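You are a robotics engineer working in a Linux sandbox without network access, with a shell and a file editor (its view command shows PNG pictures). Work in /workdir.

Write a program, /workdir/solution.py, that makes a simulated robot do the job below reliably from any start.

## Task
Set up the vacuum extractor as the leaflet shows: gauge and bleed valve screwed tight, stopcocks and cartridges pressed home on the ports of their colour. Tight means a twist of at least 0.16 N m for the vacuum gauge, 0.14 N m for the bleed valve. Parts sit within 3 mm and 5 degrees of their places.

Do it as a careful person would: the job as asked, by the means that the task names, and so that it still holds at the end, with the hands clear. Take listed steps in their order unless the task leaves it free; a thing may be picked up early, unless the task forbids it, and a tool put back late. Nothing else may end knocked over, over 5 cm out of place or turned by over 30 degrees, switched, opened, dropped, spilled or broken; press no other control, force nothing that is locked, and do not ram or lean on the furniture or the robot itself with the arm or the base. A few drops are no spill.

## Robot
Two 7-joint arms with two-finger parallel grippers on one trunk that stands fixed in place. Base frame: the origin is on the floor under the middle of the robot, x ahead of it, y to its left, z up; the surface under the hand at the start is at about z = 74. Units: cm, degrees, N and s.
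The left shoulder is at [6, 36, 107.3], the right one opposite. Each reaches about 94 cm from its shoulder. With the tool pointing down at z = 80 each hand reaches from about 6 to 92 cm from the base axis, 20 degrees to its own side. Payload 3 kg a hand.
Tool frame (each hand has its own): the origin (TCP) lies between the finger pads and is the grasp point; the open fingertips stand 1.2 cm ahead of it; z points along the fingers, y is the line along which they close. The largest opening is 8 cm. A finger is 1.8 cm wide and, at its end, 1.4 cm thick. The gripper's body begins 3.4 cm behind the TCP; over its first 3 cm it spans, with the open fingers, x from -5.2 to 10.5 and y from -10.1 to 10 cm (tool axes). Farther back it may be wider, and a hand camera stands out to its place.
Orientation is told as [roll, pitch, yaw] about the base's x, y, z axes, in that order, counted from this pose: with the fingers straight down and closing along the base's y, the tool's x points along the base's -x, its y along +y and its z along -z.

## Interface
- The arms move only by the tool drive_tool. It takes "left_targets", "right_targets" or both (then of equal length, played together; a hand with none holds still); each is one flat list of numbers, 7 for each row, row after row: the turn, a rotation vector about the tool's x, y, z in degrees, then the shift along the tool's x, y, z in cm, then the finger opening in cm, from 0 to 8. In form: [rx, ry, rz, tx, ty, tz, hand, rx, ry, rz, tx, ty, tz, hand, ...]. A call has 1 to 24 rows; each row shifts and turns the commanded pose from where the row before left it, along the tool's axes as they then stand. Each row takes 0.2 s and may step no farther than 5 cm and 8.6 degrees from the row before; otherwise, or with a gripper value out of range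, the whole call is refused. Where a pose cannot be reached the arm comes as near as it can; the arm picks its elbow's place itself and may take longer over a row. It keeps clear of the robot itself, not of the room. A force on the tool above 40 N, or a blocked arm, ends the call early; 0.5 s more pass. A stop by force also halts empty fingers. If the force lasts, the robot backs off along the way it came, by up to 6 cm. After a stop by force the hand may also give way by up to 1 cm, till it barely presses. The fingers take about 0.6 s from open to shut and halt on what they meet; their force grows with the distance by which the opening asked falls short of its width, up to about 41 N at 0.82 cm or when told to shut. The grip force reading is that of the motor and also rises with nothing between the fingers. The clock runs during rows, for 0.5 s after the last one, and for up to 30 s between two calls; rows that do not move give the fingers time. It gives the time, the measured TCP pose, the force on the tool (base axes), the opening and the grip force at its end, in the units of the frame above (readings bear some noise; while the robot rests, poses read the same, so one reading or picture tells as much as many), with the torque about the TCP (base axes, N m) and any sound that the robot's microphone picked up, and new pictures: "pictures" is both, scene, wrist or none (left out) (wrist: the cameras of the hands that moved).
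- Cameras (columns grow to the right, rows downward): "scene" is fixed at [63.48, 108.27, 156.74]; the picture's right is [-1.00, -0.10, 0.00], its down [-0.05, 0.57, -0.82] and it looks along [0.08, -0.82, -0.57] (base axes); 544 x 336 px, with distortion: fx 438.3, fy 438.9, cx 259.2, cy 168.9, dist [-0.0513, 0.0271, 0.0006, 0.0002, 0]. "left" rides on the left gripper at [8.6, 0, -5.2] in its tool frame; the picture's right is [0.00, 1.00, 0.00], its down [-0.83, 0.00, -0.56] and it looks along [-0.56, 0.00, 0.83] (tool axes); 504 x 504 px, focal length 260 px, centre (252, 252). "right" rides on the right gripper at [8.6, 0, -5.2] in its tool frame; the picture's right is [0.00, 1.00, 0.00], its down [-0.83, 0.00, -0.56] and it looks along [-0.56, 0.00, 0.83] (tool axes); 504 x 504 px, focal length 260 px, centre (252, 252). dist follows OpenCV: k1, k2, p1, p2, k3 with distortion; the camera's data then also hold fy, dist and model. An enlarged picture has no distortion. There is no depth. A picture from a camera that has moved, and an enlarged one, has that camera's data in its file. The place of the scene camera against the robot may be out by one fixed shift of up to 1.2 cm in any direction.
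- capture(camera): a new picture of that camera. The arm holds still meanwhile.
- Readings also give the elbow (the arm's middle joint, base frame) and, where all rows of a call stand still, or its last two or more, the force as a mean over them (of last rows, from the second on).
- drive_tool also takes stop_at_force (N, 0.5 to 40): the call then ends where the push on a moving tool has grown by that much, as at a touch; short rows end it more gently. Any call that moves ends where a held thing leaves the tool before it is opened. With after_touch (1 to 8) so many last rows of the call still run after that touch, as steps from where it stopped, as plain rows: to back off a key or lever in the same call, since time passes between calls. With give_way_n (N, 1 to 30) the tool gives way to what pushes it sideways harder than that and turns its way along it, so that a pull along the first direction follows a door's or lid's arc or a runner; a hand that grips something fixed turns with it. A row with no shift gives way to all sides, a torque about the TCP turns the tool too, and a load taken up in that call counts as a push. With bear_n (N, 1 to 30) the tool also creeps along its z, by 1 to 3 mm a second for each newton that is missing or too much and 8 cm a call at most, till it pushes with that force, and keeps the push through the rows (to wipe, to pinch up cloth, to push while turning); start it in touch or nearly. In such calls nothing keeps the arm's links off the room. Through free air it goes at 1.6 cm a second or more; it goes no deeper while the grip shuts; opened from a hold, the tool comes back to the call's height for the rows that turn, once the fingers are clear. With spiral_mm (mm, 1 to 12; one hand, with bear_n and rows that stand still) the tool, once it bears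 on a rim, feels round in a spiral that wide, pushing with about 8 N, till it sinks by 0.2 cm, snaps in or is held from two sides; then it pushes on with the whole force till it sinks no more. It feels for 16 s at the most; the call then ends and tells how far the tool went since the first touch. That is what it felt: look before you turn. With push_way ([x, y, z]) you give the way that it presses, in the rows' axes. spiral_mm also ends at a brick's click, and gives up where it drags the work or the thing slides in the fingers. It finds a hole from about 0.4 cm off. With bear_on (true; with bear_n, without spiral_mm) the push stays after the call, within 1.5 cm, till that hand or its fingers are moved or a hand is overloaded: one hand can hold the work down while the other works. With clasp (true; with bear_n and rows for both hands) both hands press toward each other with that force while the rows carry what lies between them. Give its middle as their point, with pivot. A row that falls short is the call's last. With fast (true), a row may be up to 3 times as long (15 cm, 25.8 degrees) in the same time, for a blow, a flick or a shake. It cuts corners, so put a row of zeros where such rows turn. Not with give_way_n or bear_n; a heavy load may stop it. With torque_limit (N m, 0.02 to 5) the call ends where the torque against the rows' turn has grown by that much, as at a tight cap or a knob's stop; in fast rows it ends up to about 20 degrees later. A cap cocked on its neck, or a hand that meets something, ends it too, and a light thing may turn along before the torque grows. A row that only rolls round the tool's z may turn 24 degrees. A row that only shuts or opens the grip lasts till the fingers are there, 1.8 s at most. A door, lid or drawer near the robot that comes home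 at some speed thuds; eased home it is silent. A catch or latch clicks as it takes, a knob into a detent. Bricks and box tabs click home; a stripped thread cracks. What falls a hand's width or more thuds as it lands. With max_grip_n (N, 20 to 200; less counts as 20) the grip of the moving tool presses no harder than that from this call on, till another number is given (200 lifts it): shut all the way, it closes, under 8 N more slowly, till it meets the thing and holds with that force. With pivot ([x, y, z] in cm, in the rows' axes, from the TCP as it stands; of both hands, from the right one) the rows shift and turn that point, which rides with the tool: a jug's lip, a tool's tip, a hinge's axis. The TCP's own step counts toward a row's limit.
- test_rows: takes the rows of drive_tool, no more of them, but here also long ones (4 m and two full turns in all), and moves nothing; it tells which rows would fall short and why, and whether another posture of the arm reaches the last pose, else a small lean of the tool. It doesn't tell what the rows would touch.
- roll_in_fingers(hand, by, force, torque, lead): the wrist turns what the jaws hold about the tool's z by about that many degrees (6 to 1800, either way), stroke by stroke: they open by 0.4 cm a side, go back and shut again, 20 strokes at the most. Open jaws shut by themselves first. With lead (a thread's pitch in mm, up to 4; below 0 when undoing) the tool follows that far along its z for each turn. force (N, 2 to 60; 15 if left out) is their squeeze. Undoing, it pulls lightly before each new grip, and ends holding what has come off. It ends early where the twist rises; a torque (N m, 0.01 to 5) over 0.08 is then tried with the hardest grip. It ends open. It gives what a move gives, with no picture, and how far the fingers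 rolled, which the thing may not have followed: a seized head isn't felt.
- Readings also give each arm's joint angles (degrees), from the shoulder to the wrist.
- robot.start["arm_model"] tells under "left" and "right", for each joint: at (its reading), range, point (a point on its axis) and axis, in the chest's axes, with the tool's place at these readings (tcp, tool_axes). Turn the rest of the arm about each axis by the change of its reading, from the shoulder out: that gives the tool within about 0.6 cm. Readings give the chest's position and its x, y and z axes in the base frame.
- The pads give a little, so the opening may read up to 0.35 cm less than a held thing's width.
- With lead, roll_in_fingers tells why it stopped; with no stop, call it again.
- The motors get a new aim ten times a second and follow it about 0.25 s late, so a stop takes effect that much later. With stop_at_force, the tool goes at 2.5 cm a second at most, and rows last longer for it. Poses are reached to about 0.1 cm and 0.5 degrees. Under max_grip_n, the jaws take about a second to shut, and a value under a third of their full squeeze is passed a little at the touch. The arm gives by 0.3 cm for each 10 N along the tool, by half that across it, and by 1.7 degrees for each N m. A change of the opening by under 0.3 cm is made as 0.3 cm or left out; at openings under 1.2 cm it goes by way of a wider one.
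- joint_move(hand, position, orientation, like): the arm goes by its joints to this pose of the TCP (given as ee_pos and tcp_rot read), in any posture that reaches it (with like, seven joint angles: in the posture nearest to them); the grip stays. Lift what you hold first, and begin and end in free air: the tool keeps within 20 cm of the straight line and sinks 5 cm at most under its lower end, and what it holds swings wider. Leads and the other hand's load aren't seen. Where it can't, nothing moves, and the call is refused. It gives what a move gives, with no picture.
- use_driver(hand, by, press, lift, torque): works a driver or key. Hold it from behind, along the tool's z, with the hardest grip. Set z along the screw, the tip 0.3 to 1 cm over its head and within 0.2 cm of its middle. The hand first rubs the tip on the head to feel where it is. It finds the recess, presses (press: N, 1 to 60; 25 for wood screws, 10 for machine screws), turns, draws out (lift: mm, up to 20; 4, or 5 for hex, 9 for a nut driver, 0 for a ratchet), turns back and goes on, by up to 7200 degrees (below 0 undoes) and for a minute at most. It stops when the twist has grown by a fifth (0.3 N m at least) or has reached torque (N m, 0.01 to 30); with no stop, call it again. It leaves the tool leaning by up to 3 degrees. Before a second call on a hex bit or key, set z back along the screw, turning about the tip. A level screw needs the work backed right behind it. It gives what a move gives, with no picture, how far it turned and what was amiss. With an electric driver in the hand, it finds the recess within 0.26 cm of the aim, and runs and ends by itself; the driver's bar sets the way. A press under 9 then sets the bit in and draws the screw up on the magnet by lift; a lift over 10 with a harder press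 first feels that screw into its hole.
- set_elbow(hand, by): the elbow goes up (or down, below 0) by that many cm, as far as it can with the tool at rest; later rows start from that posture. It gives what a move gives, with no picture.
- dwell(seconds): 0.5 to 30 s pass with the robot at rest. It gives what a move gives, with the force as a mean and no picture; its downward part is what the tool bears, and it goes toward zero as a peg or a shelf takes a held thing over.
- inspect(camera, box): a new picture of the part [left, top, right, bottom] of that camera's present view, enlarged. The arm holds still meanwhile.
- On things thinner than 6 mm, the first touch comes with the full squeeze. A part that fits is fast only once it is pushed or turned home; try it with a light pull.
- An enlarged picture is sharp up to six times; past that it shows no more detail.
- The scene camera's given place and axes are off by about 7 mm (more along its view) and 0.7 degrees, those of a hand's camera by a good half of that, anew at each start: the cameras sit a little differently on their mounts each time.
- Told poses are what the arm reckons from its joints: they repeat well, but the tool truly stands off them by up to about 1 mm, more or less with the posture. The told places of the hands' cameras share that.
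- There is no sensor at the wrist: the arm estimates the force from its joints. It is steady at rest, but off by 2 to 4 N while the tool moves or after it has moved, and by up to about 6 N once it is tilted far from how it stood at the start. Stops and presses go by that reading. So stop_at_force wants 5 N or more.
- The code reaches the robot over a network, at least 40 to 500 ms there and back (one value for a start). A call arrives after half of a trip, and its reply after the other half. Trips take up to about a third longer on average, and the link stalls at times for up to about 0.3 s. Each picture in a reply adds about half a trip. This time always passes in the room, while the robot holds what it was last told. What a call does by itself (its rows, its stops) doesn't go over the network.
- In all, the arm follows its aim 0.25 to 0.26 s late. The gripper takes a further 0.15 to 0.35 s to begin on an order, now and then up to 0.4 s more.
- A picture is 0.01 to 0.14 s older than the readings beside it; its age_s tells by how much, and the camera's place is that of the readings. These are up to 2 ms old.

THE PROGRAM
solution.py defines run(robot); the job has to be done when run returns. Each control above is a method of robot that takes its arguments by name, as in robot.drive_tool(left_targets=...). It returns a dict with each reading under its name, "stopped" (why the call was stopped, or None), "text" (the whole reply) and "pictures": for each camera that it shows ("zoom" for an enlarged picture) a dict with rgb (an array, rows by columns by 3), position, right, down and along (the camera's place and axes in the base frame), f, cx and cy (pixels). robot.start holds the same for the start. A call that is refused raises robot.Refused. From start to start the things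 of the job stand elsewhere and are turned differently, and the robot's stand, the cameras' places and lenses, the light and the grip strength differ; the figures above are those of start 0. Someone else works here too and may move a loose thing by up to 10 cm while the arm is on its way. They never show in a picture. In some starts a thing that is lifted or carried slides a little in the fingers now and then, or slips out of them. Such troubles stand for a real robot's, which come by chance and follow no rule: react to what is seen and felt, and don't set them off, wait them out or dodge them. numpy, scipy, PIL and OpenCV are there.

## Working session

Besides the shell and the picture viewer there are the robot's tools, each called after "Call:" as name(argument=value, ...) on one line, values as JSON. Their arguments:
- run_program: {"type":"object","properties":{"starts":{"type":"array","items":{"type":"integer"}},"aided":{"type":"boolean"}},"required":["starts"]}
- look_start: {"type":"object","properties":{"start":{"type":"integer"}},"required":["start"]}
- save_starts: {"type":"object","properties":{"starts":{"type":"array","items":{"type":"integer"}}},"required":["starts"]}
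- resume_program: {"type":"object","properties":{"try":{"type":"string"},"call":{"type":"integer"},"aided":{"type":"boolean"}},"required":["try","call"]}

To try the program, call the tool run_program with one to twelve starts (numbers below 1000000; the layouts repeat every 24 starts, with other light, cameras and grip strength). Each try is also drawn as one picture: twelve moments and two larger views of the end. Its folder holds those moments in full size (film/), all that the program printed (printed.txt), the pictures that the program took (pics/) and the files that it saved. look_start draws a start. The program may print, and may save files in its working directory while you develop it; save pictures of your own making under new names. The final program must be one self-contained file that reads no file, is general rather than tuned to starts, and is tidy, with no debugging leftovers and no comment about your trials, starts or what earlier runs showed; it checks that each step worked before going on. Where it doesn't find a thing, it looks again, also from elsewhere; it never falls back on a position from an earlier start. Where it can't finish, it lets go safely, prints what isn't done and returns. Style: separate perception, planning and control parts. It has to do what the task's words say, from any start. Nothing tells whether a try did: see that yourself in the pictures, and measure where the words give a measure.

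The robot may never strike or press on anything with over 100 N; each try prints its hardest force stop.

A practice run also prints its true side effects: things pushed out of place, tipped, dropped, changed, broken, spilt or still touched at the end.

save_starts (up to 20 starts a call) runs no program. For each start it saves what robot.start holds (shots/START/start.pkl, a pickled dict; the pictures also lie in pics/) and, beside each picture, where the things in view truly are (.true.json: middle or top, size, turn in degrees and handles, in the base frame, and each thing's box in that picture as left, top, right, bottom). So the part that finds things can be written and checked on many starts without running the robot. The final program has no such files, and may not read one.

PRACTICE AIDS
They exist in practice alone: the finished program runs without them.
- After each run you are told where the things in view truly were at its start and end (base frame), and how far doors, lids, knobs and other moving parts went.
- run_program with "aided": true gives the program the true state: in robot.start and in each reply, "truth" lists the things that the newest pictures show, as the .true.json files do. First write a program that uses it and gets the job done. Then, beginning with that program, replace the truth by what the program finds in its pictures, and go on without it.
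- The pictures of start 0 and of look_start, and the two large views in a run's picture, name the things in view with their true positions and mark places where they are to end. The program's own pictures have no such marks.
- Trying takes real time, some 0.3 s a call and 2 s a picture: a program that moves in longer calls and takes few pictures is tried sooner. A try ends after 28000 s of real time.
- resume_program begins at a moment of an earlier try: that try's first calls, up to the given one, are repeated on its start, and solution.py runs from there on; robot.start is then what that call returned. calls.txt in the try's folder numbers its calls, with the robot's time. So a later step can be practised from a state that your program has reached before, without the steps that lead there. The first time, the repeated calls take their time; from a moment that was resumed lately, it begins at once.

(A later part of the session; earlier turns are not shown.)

Call:
run_program(starts=[48,53,55,56,59,60,62,64,66,67,68,70], aided=true)

```text
start 48: the program ran to its end; ended at 807 s after 344 calls; force stops 0; side effects: none; picture: runs/023_start48/film.png
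truly, at the start (base frame, cm): extractor tank middle [70.6, 3.4, 79.8], turned -91.0 degrees; collection rack middle [58.7, 30.0, 79.0], turned -90.0 degrees; collection tube middle [85.8, 34.3, 79.3], turned -120.0 degrees; collection tube middle [83.5, 30.4, 79.3], turned -120.0 degrees; collection tube middle [81.2, 26.5, 79.3], turned -120.0 degrees; collection tube middle [79.0, 22.6, 79.3], turned -120.0 degrees; extractor lid middle [63.3, -29.2, 76.6], turned -83.0 degrees; vacuum gauge middle [68.9, 35.7, 76.5], turned -78.0 degrees; bleed valve middle [70.2, 29.9, 76.4], turned -78.0 degrees; red stopcock middle [74.2, -26.9, 76.3], turned -90.0 degrees; yellow stopcock middle [74.2, -17.9, 76.3], turned -90.0 degrees; green stopcock middle [74.2, -31.4, 76.3], turned -90.0 degrees; blue stopcock middle [74.2, -22.4, 76.3], turned -90.0 degrees; red extraction cartridge middle [83.2, -18.5, 78.2], turned -80.0 degrees; yellow extraction cartridge middle [84.8, -27.3, 78.2], turned -80.0 degrees; green extraction cartridge middle [82.4, -14.1, 78.2], turned -80.0 degrees
truly, at the end (base frame, cm): extractor tank middle [66.9, 4.1, 79.8], turned -90.0 degrees; collection rack middle [67.0, 4.0, 80.0], turned -90.0 degrees; collection tube middle [67.0, 6.8, 80.2], turned -101.0 degrees; collection tube middle [67.1, 1.1, 80.2], turned -100.0 degrees; collection tube middle [66.9, 10.6, 80.2], turned -111.0 degrees; collection tube middle [66.9, -2.6, 80.2], turned -100.0 degrees; extractor lid middle [66.9, 4.1, 85.9], turned -90.0 degrees; vacuum gauge middle [66.9, 14.5, 89.4], turned -87.0 degrees; bleed valve middle [66.9, -6.3, 89.3], turned -80.0 degrees; red stopcock middle [66.5, 10.7, 88.7], turned -90.0 degrees; yellow stopcock middle [66.5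, 6.9, 88.7], turned -89.0 degrees; green stopcock middle [66.5, 1.3, 88.7], turned -91.0 degrees; blue stopcock middle [66.5, -2.5, 88.7], turned -89.0 degrees; red extraction cartridge middle [66.9, 10.7, 93.2], turned -80.0 degrees; yellow extraction cartridge middle [66.9, 7.0, 93.3], turned -100.0 degrees; green extraction cartridge middle [66.9, 1.3, 93.2], turned -180.0 degrees

start 53: the program ran to its end; ended at 775 s after 332 calls; force stops 0; side effects: none; picture: runs/023_start53/film.png
truly, at the start (base frame, cm): extractor tank middle [75.8, 5.1, 79.8], turned -62.0 degrees; collection rack middle [59.5, 25.7, 79.0], turned -89.0 degrees; collection tube middle [80.2, 37.6, 79.3], turned -82.0 degrees; collection tube middle [80.9, 33.2, 79.3], turned -82.0 degrees; collection tube middle [81.5, 28.7, 79.3], turned -82.0 degrees; collection tube middle [82.1, 24.2, 79.3], turned -82.0 degrees; extractor lid middle [63.9, -23.8, 76.6], turned -82.0 degrees; vacuum gauge middle [73.9, 37.3, 76.5], turned -97.0 degrees; bleed valve middle [73.2, 31.4, 76.4], turned -97.0 degrees; red stopcock middle [75.6, -22.3, 76.3], turned -99.0 degrees; yellow stopcock middle [77.1, -13.4, 76.3], turned -99.0 degrees; green stopcock middle [74.9, -26.7, 76.3], turned -99.0 degrees; blue stopcock middle [76.3, -17.9, 76.3], turned -99.0 degrees; red extraction cartridge middle [85.1, -16.0, 78.2], turned -100.0 degrees; yellow extraction cartridge middle [83.6, -24.8, 78.2], turned -100.0 degrees; green extraction cartridge middle [85.9, -11.5, 78.2], turned -100.0 degrees
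truly, at the end (base frame, cm): extractor tank middle [66.0, 4.1, 79.8], turned -110.0 degrees; collection rack middle [65.9, 4.0, 80.0], turned -110.0 degrees; collection tube middle [66.8, 6.7, 80.2], turned -91.0 degrees; collection tube middle [65.0, 1.4, 80.2], turned -90.0 degrees; collection tube middle [68.1, 10.3, 80.2], turned -80.0 degrees; collection tube middle [63.6, -2.3, 80.2], turned -80.0 degrees; extractor lid middle [65.9, 4.1, 85.9], turned -110.0 degrees; vacuum gauge middle [69.4, 13.9, 89.4], turned -107.0 degrees; bleed valve middle [62.4, -5.7, 89.3], turned -99.0 degrees; red stopcock middle [67.8, 10.4, 88.7], turned -109.0 degrees; yellow stopcock middle [66.5, 6.9, 88.7], turned -111.0 degrees; green stopcock middle [64.6, 1.6, 88.7], turned -111.0 degrees; blue stopcock middle [63.3, -2.0, 88.7], turned -109.0 degrees; red extraction cartridge middle [68.2, 10.2, 93.3], turned -90.0 degrees; yellow extraction cartridge middle [66.8, 6.7, 93.3], turned -100.0 degrees; green extraction cartridge middle [64.9, 1.4, 93.3], turned 150.0 degrees

start 55: the program ran to its end; ended at 1687 s after 643 calls; force stops 25, the hardest at 83 N; side effects: none; picture: runs/023_start55/film.png
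truly, at the start (base frame, cm): extractor tank middle [70.0, 5.6, 79.8], turned -66.0 degrees; collection rack middle [66.4, 33.0, 79.0], turned -90.0 degrees; collection tube middle [86.3, 34.1, 79.3], turned -93.0 degrees; collection tube middle [86.1, 29.6, 79.3], turned -93.0 degrees; collection tube middle [85.9, 25.1, 79.3], turned -93.0 degrees; collection tube middle [85.6, 20.6, 79.3], turned -93.0 degrees; extractor lid middle [60.4, -23.7, 76.6], turned -94.0 degrees; vacuum gauge middle [74.4, 31.1, 76.5], turned -63.0 degrees; bleed valve middle [77.1, 25.7, 76.4], turned -63.0 degrees; red stopcock middle [74.3, -23.4, 76.3], turned -64.0 degrees; yellow stopcock middle [70.4, -15.3, 76.3], turned -64.0 degrees; green stopcock middle [76.3, -27.5, 76.3], turned -64.0 degrees; blue stopcock middle [72.4, -19.3, 76.3], turned -64.0 degrees; red extraction cartridge middle [82.4, -19.6, 78.2], turned -91.0 degrees; yellow extraction cartridge middle [82.2, -28.6, 78.2], turned -91.0 degrees; green extraction cartridge middle [82.4, -15.1, 78.2], turned -91.0 degrees
truly, at the end (base frame, cm): extractor tank middle [68.0, 5.9, 79.8], turned -70.0 degrees; collection rack middle [68.0, 6.0, 80.0], turned -70.0 degrees; collection tube middle [67.0, 8.6, 80.2], turned -20.0 degrees; collection tube middle [69.0, 3.3, 80.2], turned -20.0 degrees; collection tube middle [65.7, 12.2, 80.2], turned -30.0 degrees; collection tube middle [70.3, -0.2, 80.2], turned 5.0 degrees; extractor lid middle [68.0, 5.8, 85.9], turned -70.0 degrees; vacuum gauge middle [64.5, 15.6, 89.4], turned -69.0 degrees; bleed valve middle [71.5, -3.9, 89.3], turned -58.0 degrees; red stopcock middle [65.4, 11.9, 88.7], turned -70.0 degrees; yellow stopcock middle [66.7, 8.3,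 88.7], turned -70.0 degrees; green stopcock middle [68.6, 3.1, 88.7], turned -70.0 degrees; blue stopcock middle [69.9, -0.5, 88.7], turned -69.0 degrees; red extraction cartridge middle [65.7, 12.1, 93.4], turned -60.0 degrees; yellow extraction cartridge middle [67.0, 8.5, 93.2], turned -70.0 degrees; green extraction cartridge middle [69.0, 3.2, 93.3], turned -130.0 degrees

start 56: the program ran to its end; ended at 777 s after 331 calls; force stops 0; side effects: none; picture: runs/023_start56/film.png
truly, at the start (base frame, cm): extractor tank middle [76.8, 2.2, 79.8], turned -73.0 degrees; collection rack middle [60.1, 36.4, 79.0], turned -99.0 degrees; collection tube middle [84.9, 41.5, 79.3], turned -98.0 degrees; collection tube middle [84.3, 37.0, 79.3], turned -98.0 degrees; collection tube middle [83.7, 32.6, 79.3], turned -98.0 degrees; collection tube middle [83.1, 28.1, 79.3], turned -98.0 degrees; extractor lid middle [63.0, -28.0, 76.6], turned -98.0 degrees; vacuum gauge middle [70.7, 35.8, 76.5], turned -65.0 degrees; bleed valve middle [73.2, 30.3, 76.4], turned -65.0 degrees; red stopcock middle [73.8, -27.4, 76.3], turned -85.0 degrees; yellow stopcock middle [72.9, -18.5, 76.3], turned -85.0 degrees; green stopcock middle [74.2, -31.9, 76.3], turned -85.0 degrees; blue stopcock middle [73.4, -22.9, 76.3], turned -85.0 degrees; red extraction cartridge middle [82.2, -20.0, 78.2], turned -69.0 degrees; yellow extraction cartridge middle [85.3, -28.5, 78.2], turned -69.0 degrees; green extraction cartridge middle [80.6, -15.8, 78.2], turned -69.0 degrees
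truly, at the end (base frame, cm): extractor tank middle [68.0, 4.9, 79.8], turned -70.0 degrees; collection rack middle [68.1, 4.9, 80.0], turned -70.0 degrees; collection tube middle [67.1, 7.6, 80.2], turned -81.0 degrees; collection tube middle [69.0, 2.3, 80.2], turned -69.0 degrees; collection tube middle [65.8, 11.1, 80.2], turned -60.0 degrees; collection tube middle [70.4, -1.2, 80.2], turned -59.0 degrees; extractor lid middle [68.0, 4.9, 85.9], turned -70.0 degrees; vacuum gauge middle [64.4, 14.6, 89.4], turned -68.0 degrees; bleed valve middle [71.6, -4.9, 89.3], turned -60.0 degrees; red stopcock middle [65.4, 10.9, 88.7], turned -70.0 degrees; yellow stopcock middle [66.7, 7.4, 88.7], turned -70.0 degrees; green stopcock middle [68.7, 2.0, 88.7], turned -53.0 degrees; blue stopcock middle [69.9, -1.5, 88.7], turned -69.0 degrees; red extraction cartridge middle [65.7, 11.1, 93.3], turned -40.0 degrees; yellow extraction cartridge middle [67.1, 7.5, 93.3], turned -90.0 degrees; green extraction cartridge middle [69.0, 2.2, 93.3], turned -70.0 degrees

start 59: the program ran to its end; ended at 851 s after 329 calls; force stops 0; side effects: vm lid on the floor; vm gauge on the floor; vm bleed on the floor; vm tap red on the floor; vm cartridge red on the floor; vm tap yellow on the floor; picture: runs/023_start59/film.png
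truly, at the start (base frame, cm): extractor tank middle [79.6, 5.1, 79.8], turned -71.0 degrees; collection rack middle [60.0, 37.0, 79.0], turned -88.0 degrees; collection tube middle [78.4, 43.1, 79.3], turned -79.0 degrees; collection tube middle [79.2, 38.6, 79.3], turned -79.0 degrees; collection tube middle [80.1, 34.2, 79.3], turned -79.0 degrees; collection tube middle [80.9, 29.8, 79.3], turned -79.0 degrees; extractor lid middle [61.1, -12.7, 76.6], turned -78.0 degrees; vacuum gauge middle [69.4, 30.1, 76.5], turned -101.0 degrees; bleed valve middle [68.2, 24.2, 76.4], turned -101.0 degrees; red stopcock middle [70.9, -25.0, 76.3], turned -95.0 degrees; yellow stopcock middle [71.7, -16.0, 76.3], turned -95.0 degrees; green stopcock middle [70.5, -29.5, 76.3], turned -95.0 degrees; blue stopcock middle [71.3, -20.5, 76.3], turned -95.0 degrees; red extraction cartridge middle [84.6, -17.0, 78.2], turned -102.0 degrees; yellow extraction cartridge middle [82.7, -25.8, 78.2], turned -102.0 degrees; green extraction cartridge middle [85.6, -12.6, 78.2], turned -102.0 degrees
truly, at the end (base frame, cm): extractor tank middle [67.9, 5.0, 79.8], turned -70.0 degrees; collection rack middle [67.9, 5.0, 80.0], turned -70.0 degrees; collection tube middle [66.9, 7.6, 80.2], turned -130.0 degrees; collection tube middle [68.8, 2.4, 80.2], turned -131.0 degrees; collection tube middle [65.6, 11.1, 80.2], turned -40.0 degrees; collection tube middle [70.1, -1.3, 80.2], turned -40.0 degrees; extractor lid middle [24.4, 9.5, 4.1], turned 95.0 degrees; vacuum gauge middle [28.5, -0.6, 2.6], turned 92.0 degrees; bleed valve middle [26.5, 20.1, 2.6], turned 109.0 degrees; red stopcock middle [27.3, 3.1, 2.5], turned 95.0 degrees; yellow stopcock middle [27.0, 6.9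, 2.5], turned 95.0 degrees; green stopcock middle [26.5, 12.5, 2.5], turned 96.0 degrees; blue stopcock middle [26.1, 16.3, 2.5], turned 95.0 degrees; red extraction cartridge middle [32.0, 3.6, 1.7], turned 96.0 degrees; green extraction cartridge middle [85.6, -12.6, 78.2], turned -102.0 degrees; blue extraction cartridge middle [83.7, -21.4, 78.2], turned -102.0 degrees

start 60: the program ran to its end; ended at 825 s after 332 calls; force stops 0; side effects: none; picture: runs/023_start60/film.png
truly, at the start (base frame, cm): extractor tank middle [77.8, 9.3, 79.8], turned -98.0 degrees; collection rack middle [63.8, 29.7, 79.0], turned -95.0 degrees; collection tube middle [88.4, 40.0, 79.3], turned -103.0 degrees; collection tube middle [87.3, 35.6, 79.3], turned -103.0 degrees; collection tube middle [86.3, 31.3, 79.3], turned -103.0 degrees; collection tube middle [85.3, 26.9, 79.3], turned -103.0 degrees; extractor lid middle [59.4, -23.8, 76.6], turned -96.0 degrees; vacuum gauge middle [76.8, 36.1, 76.5], turned -91.0 degrees; bleed valve middle [76.7, 30.1, 76.4], turned -91.0 degrees; red stopcock middle [69.2, -24.3, 76.3], turned -94.0 degrees; yellow stopcock middle [69.9, -15.3, 76.3], turned -94.0 degrees; green stopcock middle [68.9, -28.8, 76.3], turned -94.0 degrees; blue stopcock middle [69.6, -19.8, 76.3], turned -94.0 degrees; red extraction cartridge middle [81.1, -17.1, 78.2], turned -70.0 degrees; yellow extraction cartridge middle [84.1, -25.5, 78.2], turned -70.0 degrees; green extraction cartridge middle [79.6, -12.8, 78.2], turned -70.0 degrees
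truly, at the end (base frame, cm): extractor tank middle [68.0, 2.9, 79.8], turned -90.0 degrees; collection rack middle [68.0, 3.0, 80.0], turned -90.0 degrees; collection tube middle [68.1, 5.8, 80.2], turned -80.0 degrees; collection tube middle [68.0, 0.2, 80.2], turned -50.0 degrees; collection tube middle [68.0, 9.5, 80.2], turned -61.0 degrees; collection tube middle [68.0, -3.5, 80.2], turned -90.0 degrees; extractor lid middle [68.0, 2.9, 85.9], turned -90.0 degrees; vacuum gauge middle [68.0, 13.3, 89.4], turned -87.0 degrees; bleed valve middle [68.0, -7.5, 89.3], turned 91.0 degrees; red stopcock middle [67.6, 9.5, 88.7], turned -89.0 degrees; yellow stopcock middle [67.6, 5.7, 88.7], turned -90.0 degrees; green stopcock middle [67.6, 0.1, 88.7], turned -90.0 degrees; blue stopcock middle [67.6, -3.7, 88.7], turned -91.0 degrees; red extraction cartridge middle [68.0, 9.5, 93.3], turned -30.0 degrees; yellow extraction cartridge middle [68.0, 5.7, 93.2], turned -91.0 degrees; green extraction cartridge middle [68.0, 0.1, 93.2], turned -110.0 degrees

start 62: the program ran to its end; ended at 784 s after 335 calls; force stops 0; side effects: none; picture: runs/023_start62/film.png
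truly, at the start (base frame, cm): extractor tank middle [77.8, 2.6, 79.8], turned -109.0 degrees; collection rack middle [65.5, 31.8, 79.0], turned -100.0 degrees; collection tube middle [86.1, 37.4, 79.3], turned -88.0 degrees; collection tube middle [86.2, 32.9, 79.3], turned -88.0 degrees; collection tube middle [86.4, 28.4, 79.3], turned -88.0 degrees; collection tube middle [86.6, 23.9, 79.3], turned -88.0 degrees; extractor lid middle [58.4, -22.5, 76.6], turned -90.0 degrees; vacuum gauge middle [79.2, 25.7, 76.5], turned -113.0 degrees; bleed valve middle [76.8, 20.2, 76.4], turned -113.0 degrees; red stopcock middle [65.7, -20.7, 76.3], turned -92.0 degrees; yellow stopcock middle [66.0, -11.7, 76.3], turned -92.0 degrees; green stopcock middle [65.6, -25.2, 76.3], turned -92.0 degrees; blue stopcock middle [65.9, -16.2, 76.3], turned -92.0 degrees; red extraction cartridge middle [80.7, -21.7, 78.2], turned -86.0 degrees; yellow extraction cartridge middle [81.4, -30.7, 78.2], turned -86.0 degrees; green extraction cartridge middle [80.4, -17.2, 78.2], turned -86.0 degrees
truly, at the end (base frame, cm): extractor tank middle [62.8, 5.1, 79.8], turned -110.0 degrees; collection rack middle [62.8, 5.2, 80.0], turned -110.0 degrees; collection tube middle [63.7, 7.8, 80.2], turned 120.0 degrees; collection tube middle [61.8, 2.6, 80.2], turned 20.0 degrees; collection tube middle [65.1, 11.4, 80.2], turned 40.0 degrees; collection tube middle [60.5, -1.1, 80.2], turned 40.0 degrees; extractor lid middle [62.7, 5.1, 85.9], turned -110.0 degrees; vacuum gauge middle [66.3, 14.8, 89.4], turned -110.0 degrees; bleed valve middle [59.2, -4.7, 89.3], turned -78.0 degrees; red stopcock middle [64.6, 11.4, 88.7], turned -109.0 degrees; yellow stopcock middle [63.3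, 7.8, 88.7], turned -111.0 degrees; green stopcock middle [61.4, 2.6, 88.7], turned -110.0 degrees; blue stopcock middle [60.1, -1.0, 88.7], turned -111.0 degrees; red extraction cartridge middle [65.0, 11.3, 93.2], turned -90.0 degrees; yellow extraction cartridge middle [63.7, 7.7, 93.3], turned -90.0 degrees; green extraction cartridge middle [61.7, 2.4, 93.4], turned -90.0 degrees

start 64: the program ran to its end; ended at 665 s after 272 calls; force stops 0; side effects: none; picture: runs/023_start64/film.png
truly, at the start (base frame, cm): extractor tank middle [73.2, 9.9, 79.8], turned -88.0 degrees; collection rack middle [58.8, 34.0, 79.0], turned -93.0 degrees; collection tube middle [83.3, 33.8, 79.3], turned -88.0 degrees; collection tube middle [83.4, 29.3, 79.3], turned -88.0 degrees; collection tube middle [83.6, 24.8, 79.3], turned -88.0 degrees; collection tube middle [83.8, 20.3, 79.3], turned -88.0 degrees; extractor lid middle [62.2, -28.8, 76.6], turned -76.0 degrees; vacuum gauge middle [70.7, 36.1, 76.5], turned -107.0 degrees; bleed valve middle [69.0, 30.4, 76.4], turned -107.0 degrees; red stopcock middle [73.2, -18.2, 76.3], turned -100.0 degrees; yellow stopcock middle [74.9, -9.3, 76.3], turned -100.0 degrees; green stopcock middle [72.4, -22.6, 76.3], turned -100.0 degrees; blue stopcock middle [74.0, -13.8, 76.3], turned -100.0 degrees; red extraction cartridge middle [86.3, -20.2, 78.2], turned -57.0 degrees; yellow extraction cartridge middle [91.2, -27.7, 78.2], turned -57.0 degrees; green extraction cartridge middle [83.8, -16.4, 78.2], turned -57.0 degrees
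truly, at the end (base frame, cm): extractor tank middle [66.0, 9.1, 79.8], turned -70.0 degrees; collection rack middle [65.9, 9.1, 80.0], turned -70.0 degrees; collection tube middle [64.9, 11.8, 80.2], turned -59.0 degrees; collection tube middle [66.8, 6.5, 80.2], turned -139.0 degrees; collection tube middle [63.7, 15.3, 80.2], turned 20.0 degrees; collection tube middle [68.2, 3.0, 80.2], turned -59.0 degrees; extractor lid middle [65.9, 9.2, 85.9], turned -70.0 degrees; vacuum gauge middle [62.3, 18.9, 89.4], turned -67.0 degrees; bleed valve middle [69.5, -0.6, 89.3], turned -107.0 degrees; red stopcock middle [63.3, 15.2, 88.7], turned -69.0 degrees; yellow stopcock middle [64.6, 11.6, 88.7], turned -70.0 degrees; green stopcock middle [66.5, 6.4, 88.7], turned -71.0 degrees; blue stopcock middle [67.8, 2.8, 88.7], turned -69.0 degrees; red extraction cartridge middle [86.3, -20.2, 78.2], turned -57.0 degrees; yellow extraction cartridge middle [91.2, -27.7, 78.2], turned -57.0 degrees; green extraction cartridge middle [83.8, -16.4, 78.2], turned -57.0 degrees

start 66: the program ran to its end; ended at 869 s after 340 calls; force stops 0; side effects: none; picture: runs/023_start66/film.png
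truly, at the start (base frame, cm): extractor tank middle [76.9, 2.6, 79.8], turned -70.0 degrees; collection rack middle [60.4, 28.1, 79.0], turned -79.0 degrees; collection tube middle [83.0, 34.1, 79.3], turned -85.0 degrees; collection tube middle [83.4, 29.7, 79.3], turned -85.0 degrees; collection tube middle [83.7, 25.2, 79.3], turned -85.0 degrees; collection tube middle [84.1, 20.7, 79.3], turned -85.0 degrees; extractor lid middle [62.0, -26.0, 76.6], turned -90.0 degrees; vacuum gauge middle [75.9, 33.6, 76.5], turned -113.0 degrees; bleed valve middle [73.7, 28.0, 76.4], turned -113.0 degrees; red stopcock middle [74.1, -26.0, 76.3], turned -59.0 degrees; yellow stopcock middle [69.5, -18.3, 76.3], turned -59.0 degrees; green stopcock middle [76.4, -29.9, 76.3], turned -59.0 degrees; blue stopcock middle [71.8, -22.1, 76.3], turned -59.0 degrees; red extraction cartridge middle [86.8, -18.9, 78.2], turned -98.0 degrees; yellow extraction cartridge middle [85.6, -27.8, 78.2], turned -98.0 degrees; green extraction cartridge middle [87.4, -14.5, 78.2], turned -98.0 degrees
truly, at the end (base frame, cm): extractor tank middle [68.0, 3.0, 79.8], turned -79.0 degrees; collection rack middle [68.1, 3.0, 80.0], turned -79.0 degrees; collection tube middle [67.5, 5.8, 80.2], turned -68.0 degrees; collection tube middle [68.5, 0.2, 80.2], turned -148.0 degrees; collection tube middle [66.8, 9.4, 80.2], turned -90.0 degrees; collection tube middle [69.3, -3.6, 80.2], turned -61.0 degrees; extractor lid middle [68.0, 2.9, 85.9], turned -79.0 degrees; vacuum gauge middle [66.1, 13.1, 89.4], turned -77.0 degrees; bleed valve middle [70.0, -7.3, 89.3], turned -109.0 degrees; red stopcock middle [66.4, 9.3, 88.7], turned -79.0 degrees; yellow stopcock middle [67.1, 5.6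, 88.7], turned -79.0 degrees; green stopcock middle [68.2, 0.1, 88.7], turned -80.0 degrees; blue stopcock middle [68.9, -3.6, 88.7], turned -78.0 degrees; red extraction cartridge middle [66.8, 9.4, 93.2], turned -80.0 degrees; yellow extraction cartridge middle [67.5, 5.7, 93.3], turned -69.0 degrees; green extraction cartridge middle [68.6, 0.2, 93.2], turned -139.0 degrees

start 67: the program ran to its end; ended at 842 s after 344 calls; force stops 1, the hardest at 40 N; side effects: none; picture: runs/023_start67/film.png
truly, at the start (base frame, cm): extractor tank middle [71.6, 4.7, 79.8], turned -86.0 degrees; collection rack middle [60.3, 30.1, 79.0], turned -92.0 degrees; collection tube middle [81.2, 39.2, 79.3], turned -93.0 degrees; collection tube middle [81.1, 34.7, 79.3], turned -93.0 degrees; collection tube middle [80.9, 30.2, 79.3], turned -93.0 degrees; collection tube middle [80.7, 25.7, 79.3], turned -93.0 degrees; extractor lid middle [63.4, -27.6, 76.6], turned -101.0 degrees; vacuum gauge middle [70.4, 32.7, 76.5], turned -80.0 degrees; bleed valve middle [71.5, 26.8, 76.4], turned -80.0 degrees; red stopcock middle [73.0, -24.2, 76.3], turned -91.0 degrees; yellow stopcock middle [73.2, -15.2, 76.3], turned -91.0 degrees; green stopcock middle [72.9, -28.7, 76.3], turned -91.0 degrees; blue stopcock middle [73.1, -19.7, 76.3], turned -91.0 degrees; red extraction cartridge middle [82.1, -13.9, 78.2], turned -81.0 degrees; yellow extraction cartridge middle [83.6, -22.8, 78.2], turned -81.0 degrees; green extraction cartridge middle [81.4, -9.5, 78.2], turned -81.0 degrees
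truly, at the end (base frame, cm): extractor tank middle [67.9, 4.9, 79.8], turned -80.0 degrees; collection rack middle [68.1, 4.9, 80.0], turned -80.0 degrees; collection tube middle [67.6, 7.7, 80.2], turned -150.0 degrees; collection tube middle [68.6, 2.1, 80.2], turned -144.0 degrees; collection tube middle [66.9, 11.4, 80.2], turned -59.0 degrees; collection tube middle [69.2, -1.6, 80.2], turned -59.0 degrees; extractor lid middle [68.0, 4.9, 85.9], turned -80.0 degrees; vacuum gauge middle [66.2, 15.1, 89.4], turned -78.0 degrees; bleed valve middle [69.8, -5.3, 89.3], turned -80.0 degrees; red stopcock middle [66.5, 11.3, 88.7], turned -79.0 degrees; yellow stopcock middle [67.1, 7.6, 88.7], turned -80.0 degrees; green stopcock middle [68.1, 2.1, 88.7], turned -81.0 degrees; blue stopcock middle [68.8, -1.7, 88.7], turned -79.0 degrees; red extraction cartridge middle [66.9, 11.4, 93.2], turned -80.0 degrees; yellow extraction cartridge middle [67.5, 7.7, 93.3], turned -80.0 degrees; green extraction cartridge middle [68.5, 2.1, 93.3], turned -160.0 degrees

start 68: the program ran to its end; ended at 841 s after 348 calls; force stops 0; side effects: none; picture: runs/023_start68/film.png
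truly, at the start (base frame, cm): extractor tank middle [78.2, 6.8, 79.8], turned -118.0 degrees; collection rack middle [57.6, 33.5, 79.0], turned -91.0 degrees; collection tube middle [87.8, 41.0, 79.3], turned -99.0 degrees; collection tube middle [87.1, 36.5, 79.3], turned -99.0 degrees; collection tube middle [86.4, 32.1, 79.3], turned -99.0 degrees; collection tube middle [85.7, 27.6, 79.3], turned -99.0 degrees; extractor lid middle [59.9, -15.7, 76.6], turned -86.0 degrees; vacuum gauge middle [74.0, 33.3, 76.5], turned -71.0 degrees; bleed valve middle [75.9, 27.6, 76.4], turned -71.0 degrees; red stopcock middle [70.2, -26.6, 76.3], turned -88.0 degrees; yellow stopcock middle [69.9, -17.6, 76.3], turned -88.0 degrees; green stopcock middle [70.4, -31.0, 76.3], turned -88.0 degrees; blue stopcock middle [70.0, -22.1, 76.3], turned -88.0 degrees; red extraction cartridge middle [79.3, -24.3, 78.2], turned -97.0 degrees; yellow extraction cartridge middle [78.2, -33.2, 78.2], turned -97.0 degrees; green extraction cartridge middle [79.9, -19.8, 78.2], turned -97.0 degrees
truly, at the end (base frame, cm): extractor tank middle [67.9, 5.0, 79.8], turned -80.0 degrees; collection rack middle [68.0, 4.9, 80.0], turned -80.0 degrees; collection tube middle [66.9, 11.3, 80.2], turned -50.0 degrees; collection tube middle [69.1, -1.7, 80.2], turned -60.0 degrees; extractor lid middle [68.0, 4.9, 85.9], turned -80.0 degrees; vacuum gauge middle [66.2, 15.2, 89.4], turned -79.0 degrees; bleed valve middle [69.7, -5.3, 89.3], turned -68.0 degrees; red stopcock middle [66.5, 11.4, 88.7], turned -80.0 degrees; yellow stopcock middle [67.1, 7.6, 88.7], turned -79.0 degrees; green stopcock middle [68.1, 2.1, 88.7], turned -80.0 degrees; blue stopcock middle [68.7, -1.6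, 88.7], turned -80.0 degrees; red extraction cartridge middle [66.9, 11.5, 93.3], turned 0.0 degrees; yellow extraction cartridge middle [67.5, 7.7, 93.3], turned -91.0 degrees; green extraction cartridge middle [68.5, 2.1, 93.3], turned -100.0 degrees; blue extraction cartridge middle [69.1, -1.6, 93.4], turned -91.0 degrees; stopcock block middle [70.5, -24.3, 74.7], turned -88.0 degrees

start 70: the program ran to its end; ended at 820 s after 332 calls; force stops 0; side effects: none; picture: runs/023_start70/film.png
truly, at the start (base frame, cm): extractor tank middle [75.7, 4.8, 79.8], turned -68.0 degrees; collection rack middle [58.2, 30.5, 79.0], turned -90.0 degrees; collection tube middle [84.2, 39.6, 79.3], turned -91.0 degrees; collection tube middle [84.1, 35.1, 79.3], turned -91.0 degrees; collection tube middle [84.1, 30.6, 79.3], turned -91.0 degrees; collection tube middle [84.0, 26.1, 79.3], turned -91.0 degrees; extractor lid middle [58.8, -21.1, 76.6], turned -95.0 degrees; vacuum gauge middle [70.7, 37.4, 76.5], turned -63.0 degrees; bleed valve middle [73.5, 32.1, 76.4], turned -63.0 degrees; red stopcock middle [76.3, -26.7, 76.3], turned -60.0 degrees; yellow stopcock middle [71.9, -18.9, 76.3], turned -60.0 degrees; green stopcock middle [78.6, -30.6, 76.3], turned -60.0 degrees; blue stopcock middle [74.1, -22.8, 76.3], turned -60.0 degrees; red extraction cartridge middle [86.9, -19.0, 78.2], turned -98.0 degrees; yellow extraction cartridge middle [85.7, -27.9, 78.2], turned -98.0 degrees; green extraction cartridge middle [87.5, -14.5, 78.2], turned -98.0 degrees
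truly, at the end (base frame, cm): extractor tank middle [68.0, 5.0, 79.8], turned -70.0 degrees; collection rack middle [68.0, 5.0, 80.0], turned -69.0 degrees; collection tube middle [67.0, 7.7, 80.2], turned -59.0 degrees; collection tube middle [68.9, 2.4, 80.2], turned -139.0 degrees; collection tube middle [65.7, 11.2, 80.2], turned -49.0 degrees; collection tube middle [70.4, -1.2, 80.2], turned -79.0 degrees; extractor lid middle [68.0, 5.0, 85.9], turned -70.0 degrees; vacuum gauge middle [64.5, 14.8, 89.4], turned -68.0 degrees; bleed valve middle [71.6, -4.7, 89.3], turned -43.0 degrees; red stopcock middle [65.4, 11.1, 88.7], turned -70.0 degrees; yellow stopcock middle [66.7, 7.5, 88.7], turned -70.0 degrees; green stopcock middle [68.6, 2.3, 88.7], turned -71.0 degrees; blue stopcock middle [69.9, -1.3, 88.7], turned -70.0 degrees; red extraction cartridge middle [65.7, 11.3, 93.3], turned -80.0 degrees; yellow extraction cartridge middle [67.1, 7.7, 93.3], turned -60.0 degrees; green extraction cartridge middle [69.0, 2.4, 93.2], turned -120.0 degrees
```

```bash
cd /workdir && cat > rep.sh <<'EOF'
#!/bin/sh
# non-routine lines of each log
for d in runs/$1*; do echo "#### $d"; grep -vE '^  \[[0-9]+\] (locate|measure|search)|^    (drive|roll_|grasp|inserted)|^  calib|^== [^f]' $d/log.txt | cut -c1-${2:-210} | head -${3:-14}; done
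EOF
chmod +x rep.sh; ./rep.sh 023
```

```text
#### runs/023_start48
    !short 0.42 cm 1.1 deg [65.1  2.  85.4] [  0.   0.   0. -90.] margin 12.5 time: 85.5 left_ee_pos: [65.05, 1.74, 85.73] left_tcp_rot: [0.4, 1.1, -90.4] left_ft_force: [3.4, -2.7, -2.9] left_wrist_torque: [0.
    !short 0.84 cm 1.4 deg [65.1  2.  93.9] [  0.   0.   0. -90.] margin 12.1 time: 92.1 left_ee_pos: [65.03, 2.58, 93.28] left_tcp_rot: [0.6, -0.2, -88.8] left_ft_force: [1.1, -0.5, -1.2] left_mean force: [1.0
the tank has been moved
    !short 0.62 cm 1.1 deg [65.1 10.4 85.8] [  0.  -0.   0. -91.] margin 16.2 time: 109.6 left_ee_pos: [65.07, 10.46, 85.18] left_tcp_rot: [-1.1, 0.3, -90.8] left_ft_force: [1.4, -0.1, -13.6] left_wrist_torque:
    !short 0.44 cm 1.1 deg [63.1  4.  85.8] [  0.   0.   0. -90.] margin 15.1 time: 112.4 left_ee_pos: [63.11, 3.93, 86.25] left_tcp_rot: [1.0, 0.1, -90.2] left_ft_force: [1.8, -0.1, -13.8] left_mean force: [1.
DONE
#### runs/023_start53
    !short 0.52 cm 1.1 deg [72.4  3.3 85.8] [  0.   0.   0. -62.] margin 6.7 time: 86.5 left_ee_pos: [72.22, 3.27, 85.29] left_tcp_rot: [-1.1, 0.1, -62.2] left_ft_force: [1.8, 0.7, -13.4] left_wrist_torque: [-0
    !short 0.49 cm 0.3 deg [62.4  5.4 84.4] [   0.    0.    0. -110.] margin 16.4 time: 92.1 left_ee_pos: [62.45, 5.32, 84.94] left_tcp_rot: [0.2, -0.1, -109.9] left_ft_force: [-2.3, 1.6, -3.1] left_wrist_torqu
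    !short 0.48 cm 0.6 deg [62.3  5.3 93.9] [   0.    0.    0. -110.] margin 16.1 time: 97.3 left_ee_pos: [62.48, 5.26, 93.46] left_tcp_rot: [-0.6, -0.1, -109.9] left_ft_force: [2.6, 0.0, -0.7] left_mean force:
    !short 0.42 cm 0.0 deg [65.9  4.2 91.9] [  0.   0.   0. -20.] margin 8.4 time: 281.7 left_ee_pos: [52.17, 42.11, 109.91] left_tcp_rot: [-0.1, -0.4, -30.5] left_ft_force: [1.9, -0.7, -1.3] left_wrist_torque:
DONE
#### runs/023_start55
    !short 0.65 cm 1.1 deg [66.4  4.1 85.7] [ -0.  -0.  -0. -67.] margin 12.4 time: 84.2 left_ee_pos: [66.17, 4.02, 85.12] left_tcp_rot: [-1.1, 0.0, -66.9] left_ft_force: [0.8, 1.2, -14.6] left_wrist_torque: [-
    !short 0.49 cm 1.0 deg [64.4  4.7 85.8] [ -0.  -0.  -0. -70.] margin 14.4 time: 86.2 left_ee_pos: [64.5, 4.71, 86.23] left_tcp_rot: [1.0, 0.0, -69.9] left_ft_force: [1.0, -0.4, -14.4] left_wrist_torque: [0.
    !short 0.41 cm 0.2 deg [64.3  4.7 93.9] [  0.   0.   0. -70.] margin 14.0 time: 94.1 left_ee_pos: [64.42, 4.71, 93.5] left_tcp_rot: [0.1, -0.1, -70.1] left_ft_force: [0.9, 0.6, -1.7] left_mean force: [0.94,
the blue stopcock slipped in the fingers
== find blue stopcock call 255 t 655 real 830 cpu 61
  lost at (72.49 -17.25 87.19 | yaw -65.00 tilt 0.12)
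  [78] perched blue stopcock 0.06 (72.66 -19.19 74.62 | yaw -63.94 tilt 0.24) off [-0.04 -0.07  0.  ]
  [81] perched blue stopcock 0.06 (70.67 -14.75 75.31 | yaw -150.86 tilt 0.26) off [-0.06  0.31  0.69]
  [84] perched blue stopcock 0.07 (74.60 -23.21 74.64 | yaw -63.92 tilt 0.36) off [-0.09 -0.06  0.01]
  [87] perched blue stopcock 0.09 (76.59 -26.84 73.88 | yaw 116.22 tilt 0.70) off [-0.07  0.37 -0.75]
  [89] telltales blue stopcock [[65.0, -18.0, 75.0], [70.2, -0.8, 88.3]]
  [90] settle blue stopcock True (66.02 -19.94 74.61 | dir 117 tilt 90.8) [(0.59, 91, np.float64(-0.05)), (0.57, 90, np.float64(-0.04)), (0.53, 90, np.float64(-0.79))]
  FOUND blue stopcock on None mid [ 65.2 -18.4  74.6] (66.02 -19.94 74.61 | dir 117 tilt 90.8) truth [([64.9, -18.6, 74.5], -153.0, 90)]
  rescue right lean [  0.   0.   0. 117.] hold [ 0.82 -0.15  2.59] axis in tool [-1.    0.    0.01] 2.75 cpu 0
#### runs/023_start56
    !short 0.62 cm 1.0 deg [73.   1.2 85.7] [  0.   0.   0. -73.] margin 5.1 time: 83.4 left_ee_pos: [73.03, 1.21, 85.11] left_tcp_rot: [-1.0, 0.2, -73.1] left_ft_force: [-0.1, 0.0, -13.0] left_wrist_torque: [-
    !short 0.42 cm 0.1 deg [68.   4.9 88.4] [ 0. -0.  0. 21.] margin 10.8 time: 133.3 left_ee_pos: [67.97, 4.85, 87.99] left_tcp_rot: [0.2, -0.4, 20.8] left_ft_force: [1.5, -1.5, 0.7] left_wrist_torque: [0.23, 
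    !short 0.41 cm 0.0 deg [68.1  4.9 92. ] [-0.  1.  0. 20.] margin 6.0 time: 285.4 left_ee_pos: [52.16, 42.11, 109.9] left_tcp_rot: [-0.2, 0.0, -30.1] left_ft_force: [0.5, 0.2, -1.2] left_wrist_torque: [0.0, 
DONE
#### runs/023_start59
    !short 0.63 cm 0.9 deg [75.9  3.7 85.8] [ -0.  -0.  -0. -71.] margin 3.8 time: 87.3 left_ee_pos: [75.69, 3.74, 85.18] left_tcp_rot: [-1.0, -0.1, -70.9] left_ft_force: [-0.6, 0.5, -13.5] left_wrist_torque: [
    !short 0.40 cm 0.4 deg [64.4  3.7 84.6] [ -0.  -0.  -0. -70.] margin 14.0 time: 93.2 left_ee_pos: [64.33, 3.54, 84.96] left_tcp_rot: [0.3, -0.5, -69.6] left_ft_force: [-5.3, -2.2, -3.0] left_wrist_torque: [
    !short 0.52 cm 0.3 deg [64.3  3.7 93.9] [  0.   0.   0. -70.] margin 13.5 time: 98.6 left_ee_pos: [64.58, 3.81, 93.46] left_tcp_rot: [-0.1, -0.1, -69.7] left_ft_force: [-1.4, 1.4, 0.5] left_mean force: [-1.
    !short 0.58 cm 0.0 deg [67.8  4.8 92. ] [-0.  0.  0. 20.] margin 6.2 time: 297.7 left_ee_pos: [52.04, 42.05, 109.87] left_tcp_rot: [-0.3, -0.1, -29.7] left_ft_force: [-1.3, -0.1, 1.1] left_wrist_torque: [0.
the yellow cartridge does not sit as it should
== find yellow cartridge call 296 t 712 real 917 cpu 74
  lost at (66.84 7.52 89.55 | yaw -79.71 tilt 0.33)
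  [104] perched yellow cartridge 0.01 (66.85 7.51 89.45 | yaw -69.71 tilt 0.62) off [ 0.02  0.02 -0.1 ]
  NOT FOUND yellow cartridge on None mid [66.8  7.5 93.2] (66.84 7.52 89.55 | dir 170 tilt 0.3) truth [([164.5, 184.1, 0.9], -9.0, 87)]
DGE_FOOT)
    ~~~~~~~~~~~~~~~~~~^^^^^^^^^^^^^^^^^^^^^^^^^^^^^
  File "solution.py", line 1842, in fit_by_colour
    self.install(part, self.the("lid"), frame(self.ports[part.colour], 0, height))
    ~~~~~~~~~~~~^^^^^^^^^^^^^^^^^^^^^^^^^^^^^^^^^^^^^^^^^^^^^^^^^^^^^^^^^^^^^^^^^^
#### runs/023_start60
    !short 0.56 cm 1.2 deg [73.9  9.9 85.8] [  0.  -0.   0. -98.] margin 7.9 time: 85.0 left_ee_pos: [73.92, 9.87, 85.21] left_tcp_rot: [-1.1, 0.3, -98.5] left_ft_force: [1.1, 0.3, -15.0] left_wrist_torque: [0.
DONE
#### runs/023_start62
    !short 0.57 cm 1.1 deg [74.2  3.8 85.8] [   0.   -0.    0. -109.] margin 5.3 time: 82.4 left_ee_pos: [74.17, 3.84, 85.23] left_tcp_rot: [-1.1, 0.1, -108.7] left_ft_force: [1.2, -1.0, -12.9] left_wrist_torqu
    !short 0.46 cm 0.3 deg [59.3  6.4 84.5] [  -0.   -0.   -0. -110.] margin 17.0 time: 88.8 left_ee_pos: [59.21, 6.36, 84.95] left_tcp_rot: [0.4, 0.3, -110.1] left_ft_force: [-3.8, 2.4, -1.9] left_wrist_torque
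    !short 0.49 cm 0.1 deg [59.3  6.3 93.9] [   0.    0.    0. -110.] margin 19.2 time: 94.0 left_ee_pos: [59.51, 6.23, 93.47] left_tcp_rot: [-0.1, -0.1, -110.0] left_ft_force: [0.6, 0.0, -0.2] left_mean force:
DONE
#### runs/023_start64
    !short 0.51 cm 0.9 deg [69.3  9.8 85.8] [  0.   0.   0. -88.] margin 12.2 time: 92.2 left_ee_pos: [69.36, 9.89, 85.26] left_tcp_rot: [-0.9, -0.2, -88.2] left_ft_force: [0.7, 3.0, -13.0] left_wrist_torque: [
Traceback (most recent call last):
  File "solution.py", line 2029, in run
    for name, step in J.steps: step()
                               ~~~~^^
  File "solution.py", line 1848, in fit_cartridges
    self.fit_by_colour("cartridge", CARTRIDGE_FOOT)
    ~~~~~~~~~~~~~~~~~~^^^^^^^^^^^^^^^^^^^^^^^^^^^^^
  File "solution.py", line 1840, in fit_by_colour
    self.read_colours(self.arms[SIDE[kind]], kind)
    ~~~~~~~~~~~~~~~~~^^^^^^^^^^^^^^^^^^^^^^^^^^^^^
  File "solution.py", line 1486, in read_colours
    raise Trouble(f"the colours in the {holder} are not clear")
<run_path>.Trouble: the colours in the cartridge holder are not clear
#### runs/023_start66
    !short 0.54 cm 1.1 deg [73.3  1.4 85.7] [  0.   0.   0. -70.] margin 5.0 time: 89.7 left_ee_pos: [73.18, 1.46, 85.13] left_tcp_rot: [-1.1, 0.3, -70.3] left_ft_force: [1.8, 0.0, -15.4] left_wrist_torque: [-0
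    !short 0.42 cm 0.1 deg [68.  3. 92.] [ 0.  0.  0. 10.] margin 7.2 time: 312.6 left_ee_pos: [52.23, 41.98, 110.24] left_tcp_rot: [-0.1, 0.4, -30.1] left_ft_force: [0.6, 0.8, 0.0] left_wrist_torque: [0.03, -0
the gauge stopped 1.0 cm short of its seat
DONE
#### runs/023_start67
    !short 0.53 cm 0.9 deg [67.7  4.5 85.7] [  0.   0.   0. -86.] margin 11.4 time: 92.6 left_ee_pos: [67.66, 4.45, 85.2] left_tcp_rot: [-0.9, 0.2, -85.8] left_ft_force: [2.7, -0.1, -12.5] left_wrist_torque: [0
the tank slipped in the fingers
    !short 0.56 cm 1.2 deg [67.1  4.4 85.8] [ -0.  -0.  -0. -86.] margin 11.9 time: 118.2 left_ee_pos: [67.1, 4.45, 85.22] left_tcp_rot: [-1.2, -0.1, -85.9] left_ft_force: [1.8, -0.1, -13.1] left_wrist_torque: 
    !short 0.45 cm 0.8 deg [64.1  4.4 85.8] [ -0.   0.   0. -80.] margin 14.5 time: 120.3 left_ee_pos: [64.11, 4.31, 86.23] left_tcp_rot: [0.7, -0.3, -79.9] left_ft_force: [3.6, 0.7, -13.1] left_wrist_torque: [
    !short 0.45 cm 0.2 deg [64.2  4.3 93.9] [  0.   0.   0. -80.] margin 14.0 time: 128.3 left_ee_pos: [64.27, 4.47, 93.49] left_tcp_rot: [-0.1, -0.2, -80.0] left_ft_force: [1.5, -1.2, 1.1] left_mean force: [1.
    !short 0.40 cm 0.1 deg [68.   4.9 88.4] [-0. -1. -0. 10.] margin 11.5 time: 169.0 left_ee_pos: [67.98, 4.91, 88.0] left_tcp_rot: [-0.1, -0.5, 10.2] left_ft_force: [1.2, -2.3, -1.4] left_wrist_torque: [0.32,
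DONE
#### runs/023_start68
    !short 0.68 cm 1.0 deg [74.7  8.7 85.8] [  -0.    0.    0. -118.] margin 6.8 time: 118.4 left_ee_pos: [74.67, 8.75, 85.14] left_tcp_rot: [-1.0, -0.4, -117.6] left_ft_force: [-0.5, 0.7, -13.1] left_wrist_tor
    !short 0.41 cm 1.0 deg [64.1  4.3 85.8] [ -0.  -0.  -0. -80.] margin 14.6 time: 122.0 left_ee_pos: [64.15, 4.17, 86.21] left_tcp_rot: [0.7, -1.1, -80.1] left_ft_force: [-0.4, 1.1, -13.5] left_mean force: [-
    !short 0.48 cm 0.0 deg [67.9  5.  92. ] [-0.  0.  0. 10.] margin 6.1 time: 329.8 left_ee_pos: [52.05, 41.9, 110.24] left_tcp_rot: [0.0, 0.2, -29.9] left_ft_force: [-0.7, 0.3, 0.0] left_wrist_torque: [-0.23,
DONE
#### runs/023_start70
    !short 0.57 cm 1.0 deg [72.1  3.3 85.8] [ -0.  -0.  -0. -68.] margin 7.0 time: 87.5 left_ee_pos: [71.97, 3.23, 85.28] left_tcp_rot: [-0.8, -0.1, -68.9] left_ft_force: [-0.6, 0.5, -12.4] left_wrist_torque: [
DONE
```

```bash
cd /workdir && sed -n '/== red cartridge/,$p' runs/023_start59/log.txt | cut -c1-230 | head -50
```

```text
== red cartridge call 261 t 652 real 843 cpu 65
  [82] locate cartridge holder 0.82 (84.04 -19.39 74.00 | yaw -102.06 tilt 0.06) change [-0.   -0.07  0.01] rot [-0.01 -0.02 -0.06] 
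  [83] measure red cartridge 0.90 (84.54 -17.17 74.51 | yaw -102.06 tilt 0.14) change [-0.03  0.02 -0.01] rot [-0.06 -0.06 -0.  ] red
    grasp red cartridge o 1.49 call 268
  [84] locate tank 0.71 (67.89 4.92 73.97 | yaw -69.49 tilt 0.02) change [ 0.01 -0.04 -0.  ] rot [ 0.01 -0.05 -0.06] 
  [85] measure_held red cartridge 0.84 (65.57 11.23 92.31 | yaw -79.89 tilt 0.89) change [0.   0.07 0.01] rot [ 0.28 -0.26 -0.09] 
  [86] measure_seat lid 0.76 (67.84 4.94 83.28 | yaw -69.55 tilt 0.02) change [ 0.   -0.01 -0.  ] rot [ 0.    0.   -0.01] 
    drive {'stop_at_force': 12}  call 275 t 676.5 [65.63, 11.05, 95.9] [0.6, -9.0, 60.6] F [2.0, -1.4, -3.0] Tz 0.08 o 1.49 21.9 row 5 (right hand): touch snap
    inserted lid (0.07 0.04 0.30 | yaw 0.09 tilt 0.28) lean 9 yaw 61 o 1.49
  [87] measure_seated red cartridge 0.85 (65.50 11.08 89.57 | yaw -79.55 tilt 1.19) change [ 0.04 -0.04  0.04] rot [-0.54 -1.04 -0.  ] 
== yellow cartridge call 278 t 680 real 877 cpu 69
  [88] locate cartridge holder 0.83 (84.06 -19.40 73.99 | yaw -102.04 tilt 0.01) change [ 0.    0.02 -0.01] rot [0.   0.05 0.02] 
  [89] measure yellow cartridge 0.93 (82.66 -25.97 74.52 | yaw -102.04 tilt 0.07) change [-0.03 -0.01  0.01] rot [-0.03 -0.05 -0.  ] yellow
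    grasp yellow cartridge o 1.49 call 285
  [90] locate tank 0.74 (67.85 4.86 73.99 | yaw -69.76 tilt 0.04) change [ 0.05 -0.05  0.02] rot [ 0.02 -0.01 -0.27] 
  [91] measure_held yellow cartridge 0.79 (66.87 7.53 92.56 | yaw -79.44 tilt 0.32) change [0.01 0.01 0.01] rot [ 0.23 -0.06  0.  ] 
  [92] measure_seat lid 0.84 (67.80 4.87 83.30 | yaw -69.71 tilt 0.03) change [ 0.01 -0.   -0.01] rot [0.   0.01 0.11] 
    drive {'stop_at_force': 12}  call 292 t 706.3 [66.88, 7.57, 95.99] [0.1, 0.6, 80.3] F [0.3, 0.2, -3.3] Tz 0.1 o 1.49 21.4 row 5 (right hand): touch snap
    inserted lid (-0.03 -0.03 0.20 | yaw -0.13 tilt 0.23) lean 1 yaw 80 o 1.49
  [93] measure_seated yellow cartridge 0.00 (66.84 7.52 89.55 | yaw -79.71 tilt 0.33) change [-0.02  0.02 -0.  ] rot [ 0.28 -0.1  -0.  ] 
the yellow cartridge does not sit as it should
== find yellow cartridge call 296 t 712 real 917 cpu 74
  lost at (66.84 7.52 89.55 | yaw -79.71 tilt 0.33)
    drive {}  call 297 t 715.0 [63.85, 2.72, 111.08] [0.4, 15.0, 20.7] F [1.5, 1.0, -0.1] Tz -0.01 o 2.98 0.0  pop, thud, thud, thud, thud
  [94] locate tank 0.10 (67.91 4.84 73.99 | yaw -69.42 tilt 0.02) change [ 0.04  0.05 -0.  ] rot [-0.03  0.02  0.34] 
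    drive {}  call 299 t 719.5 [65.84, -6.04, 108.98] [-0.2, 15.1, 0.0] F [-0.2, -1.3, -0.1] Tz 0.02 o 2.98 0.1  thud
  [95] search 0.17 (67.22 0.26 73.92 | yaw -69.75 tilt 0.04) next 0.15
  [96] search 0.24 (66.91 1.91 74.00 | yaw -82.89 tilt 0.02) next 0.23
  [97] search 0.13 (64.67 7.08 74.13 | yaw -74.71 tilt 0.04) next 0.13
  [98] search 0.18 (65.67 3.24 73.91 | yaw -71.67 tilt 0.02) next 0.18
  [99] locate tank 0.09 (67.89 4.86 73.99 | yaw -69.43 tilt 0.01) change [ 0.02  0.04 -0.  ] rot [-0.02  0.02  0.33] 
  [100] search 0.15 (65.40 5.69 73.89 | yaw -73.73 tilt 0.04) next 0.15
  [101] search 0.24 (67.17 2.85 74.02 | yaw -78.11 tilt 0.02) next 0.21
  [102] search 0.15 (65.12 5.60 74.06 | yaw -74.72 tilt 0.02) next 0.13
  [103] search 0.18 (67.51 3.38 73.98 | yaw -71.05 tilt 0.03) next 0.17
  [104] perched yellow cartridge 0.01 (66.85 7.51 89.45 | yaw -69.71 tilt 0.62) off [ 0.02  0.02 -0.1 ]
  NOT FOUND yellow cartridge on None mid [66.8  7.5 93.2] (66.84 7.52 89.55 | dir 170 tilt 0.3) truth [([164.5, 184.1, 0.9], -9.0, 87)]
DGE_FOOT)
    ~~~~~~~~~~~~~~~~~~^^^^^^^^^^^^^^^^^^^^^^^^^^^^^
  File "solution.py", line 1842, in fit_by_colour
    self.install(part, self.the("lid"), frame(self.ports[part.colour], 0, height))
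    ~~~~~~~~~~~~^^^^^^^^^^^^^^^^^^^^^^^^^^^^^^^^^^^^^^^^^^^^^^^^^^^^^^^^^^^^^^^^^^
  File "solution.py", line 2003, in _in
    mark(self, str(part)); _inst(self, part, *a); DONE.append(part)
                           ~~~~~^^^^^^^^^^^^^^^^
  File "solution.py", line 1759, in install
    self.make_ready(part, seat)
    ~~~~~~~~~~~~~~~^^^^^^^^^^^^
  File "solution.py", line 1777, in make_ready
    self.find(part, seat)
```

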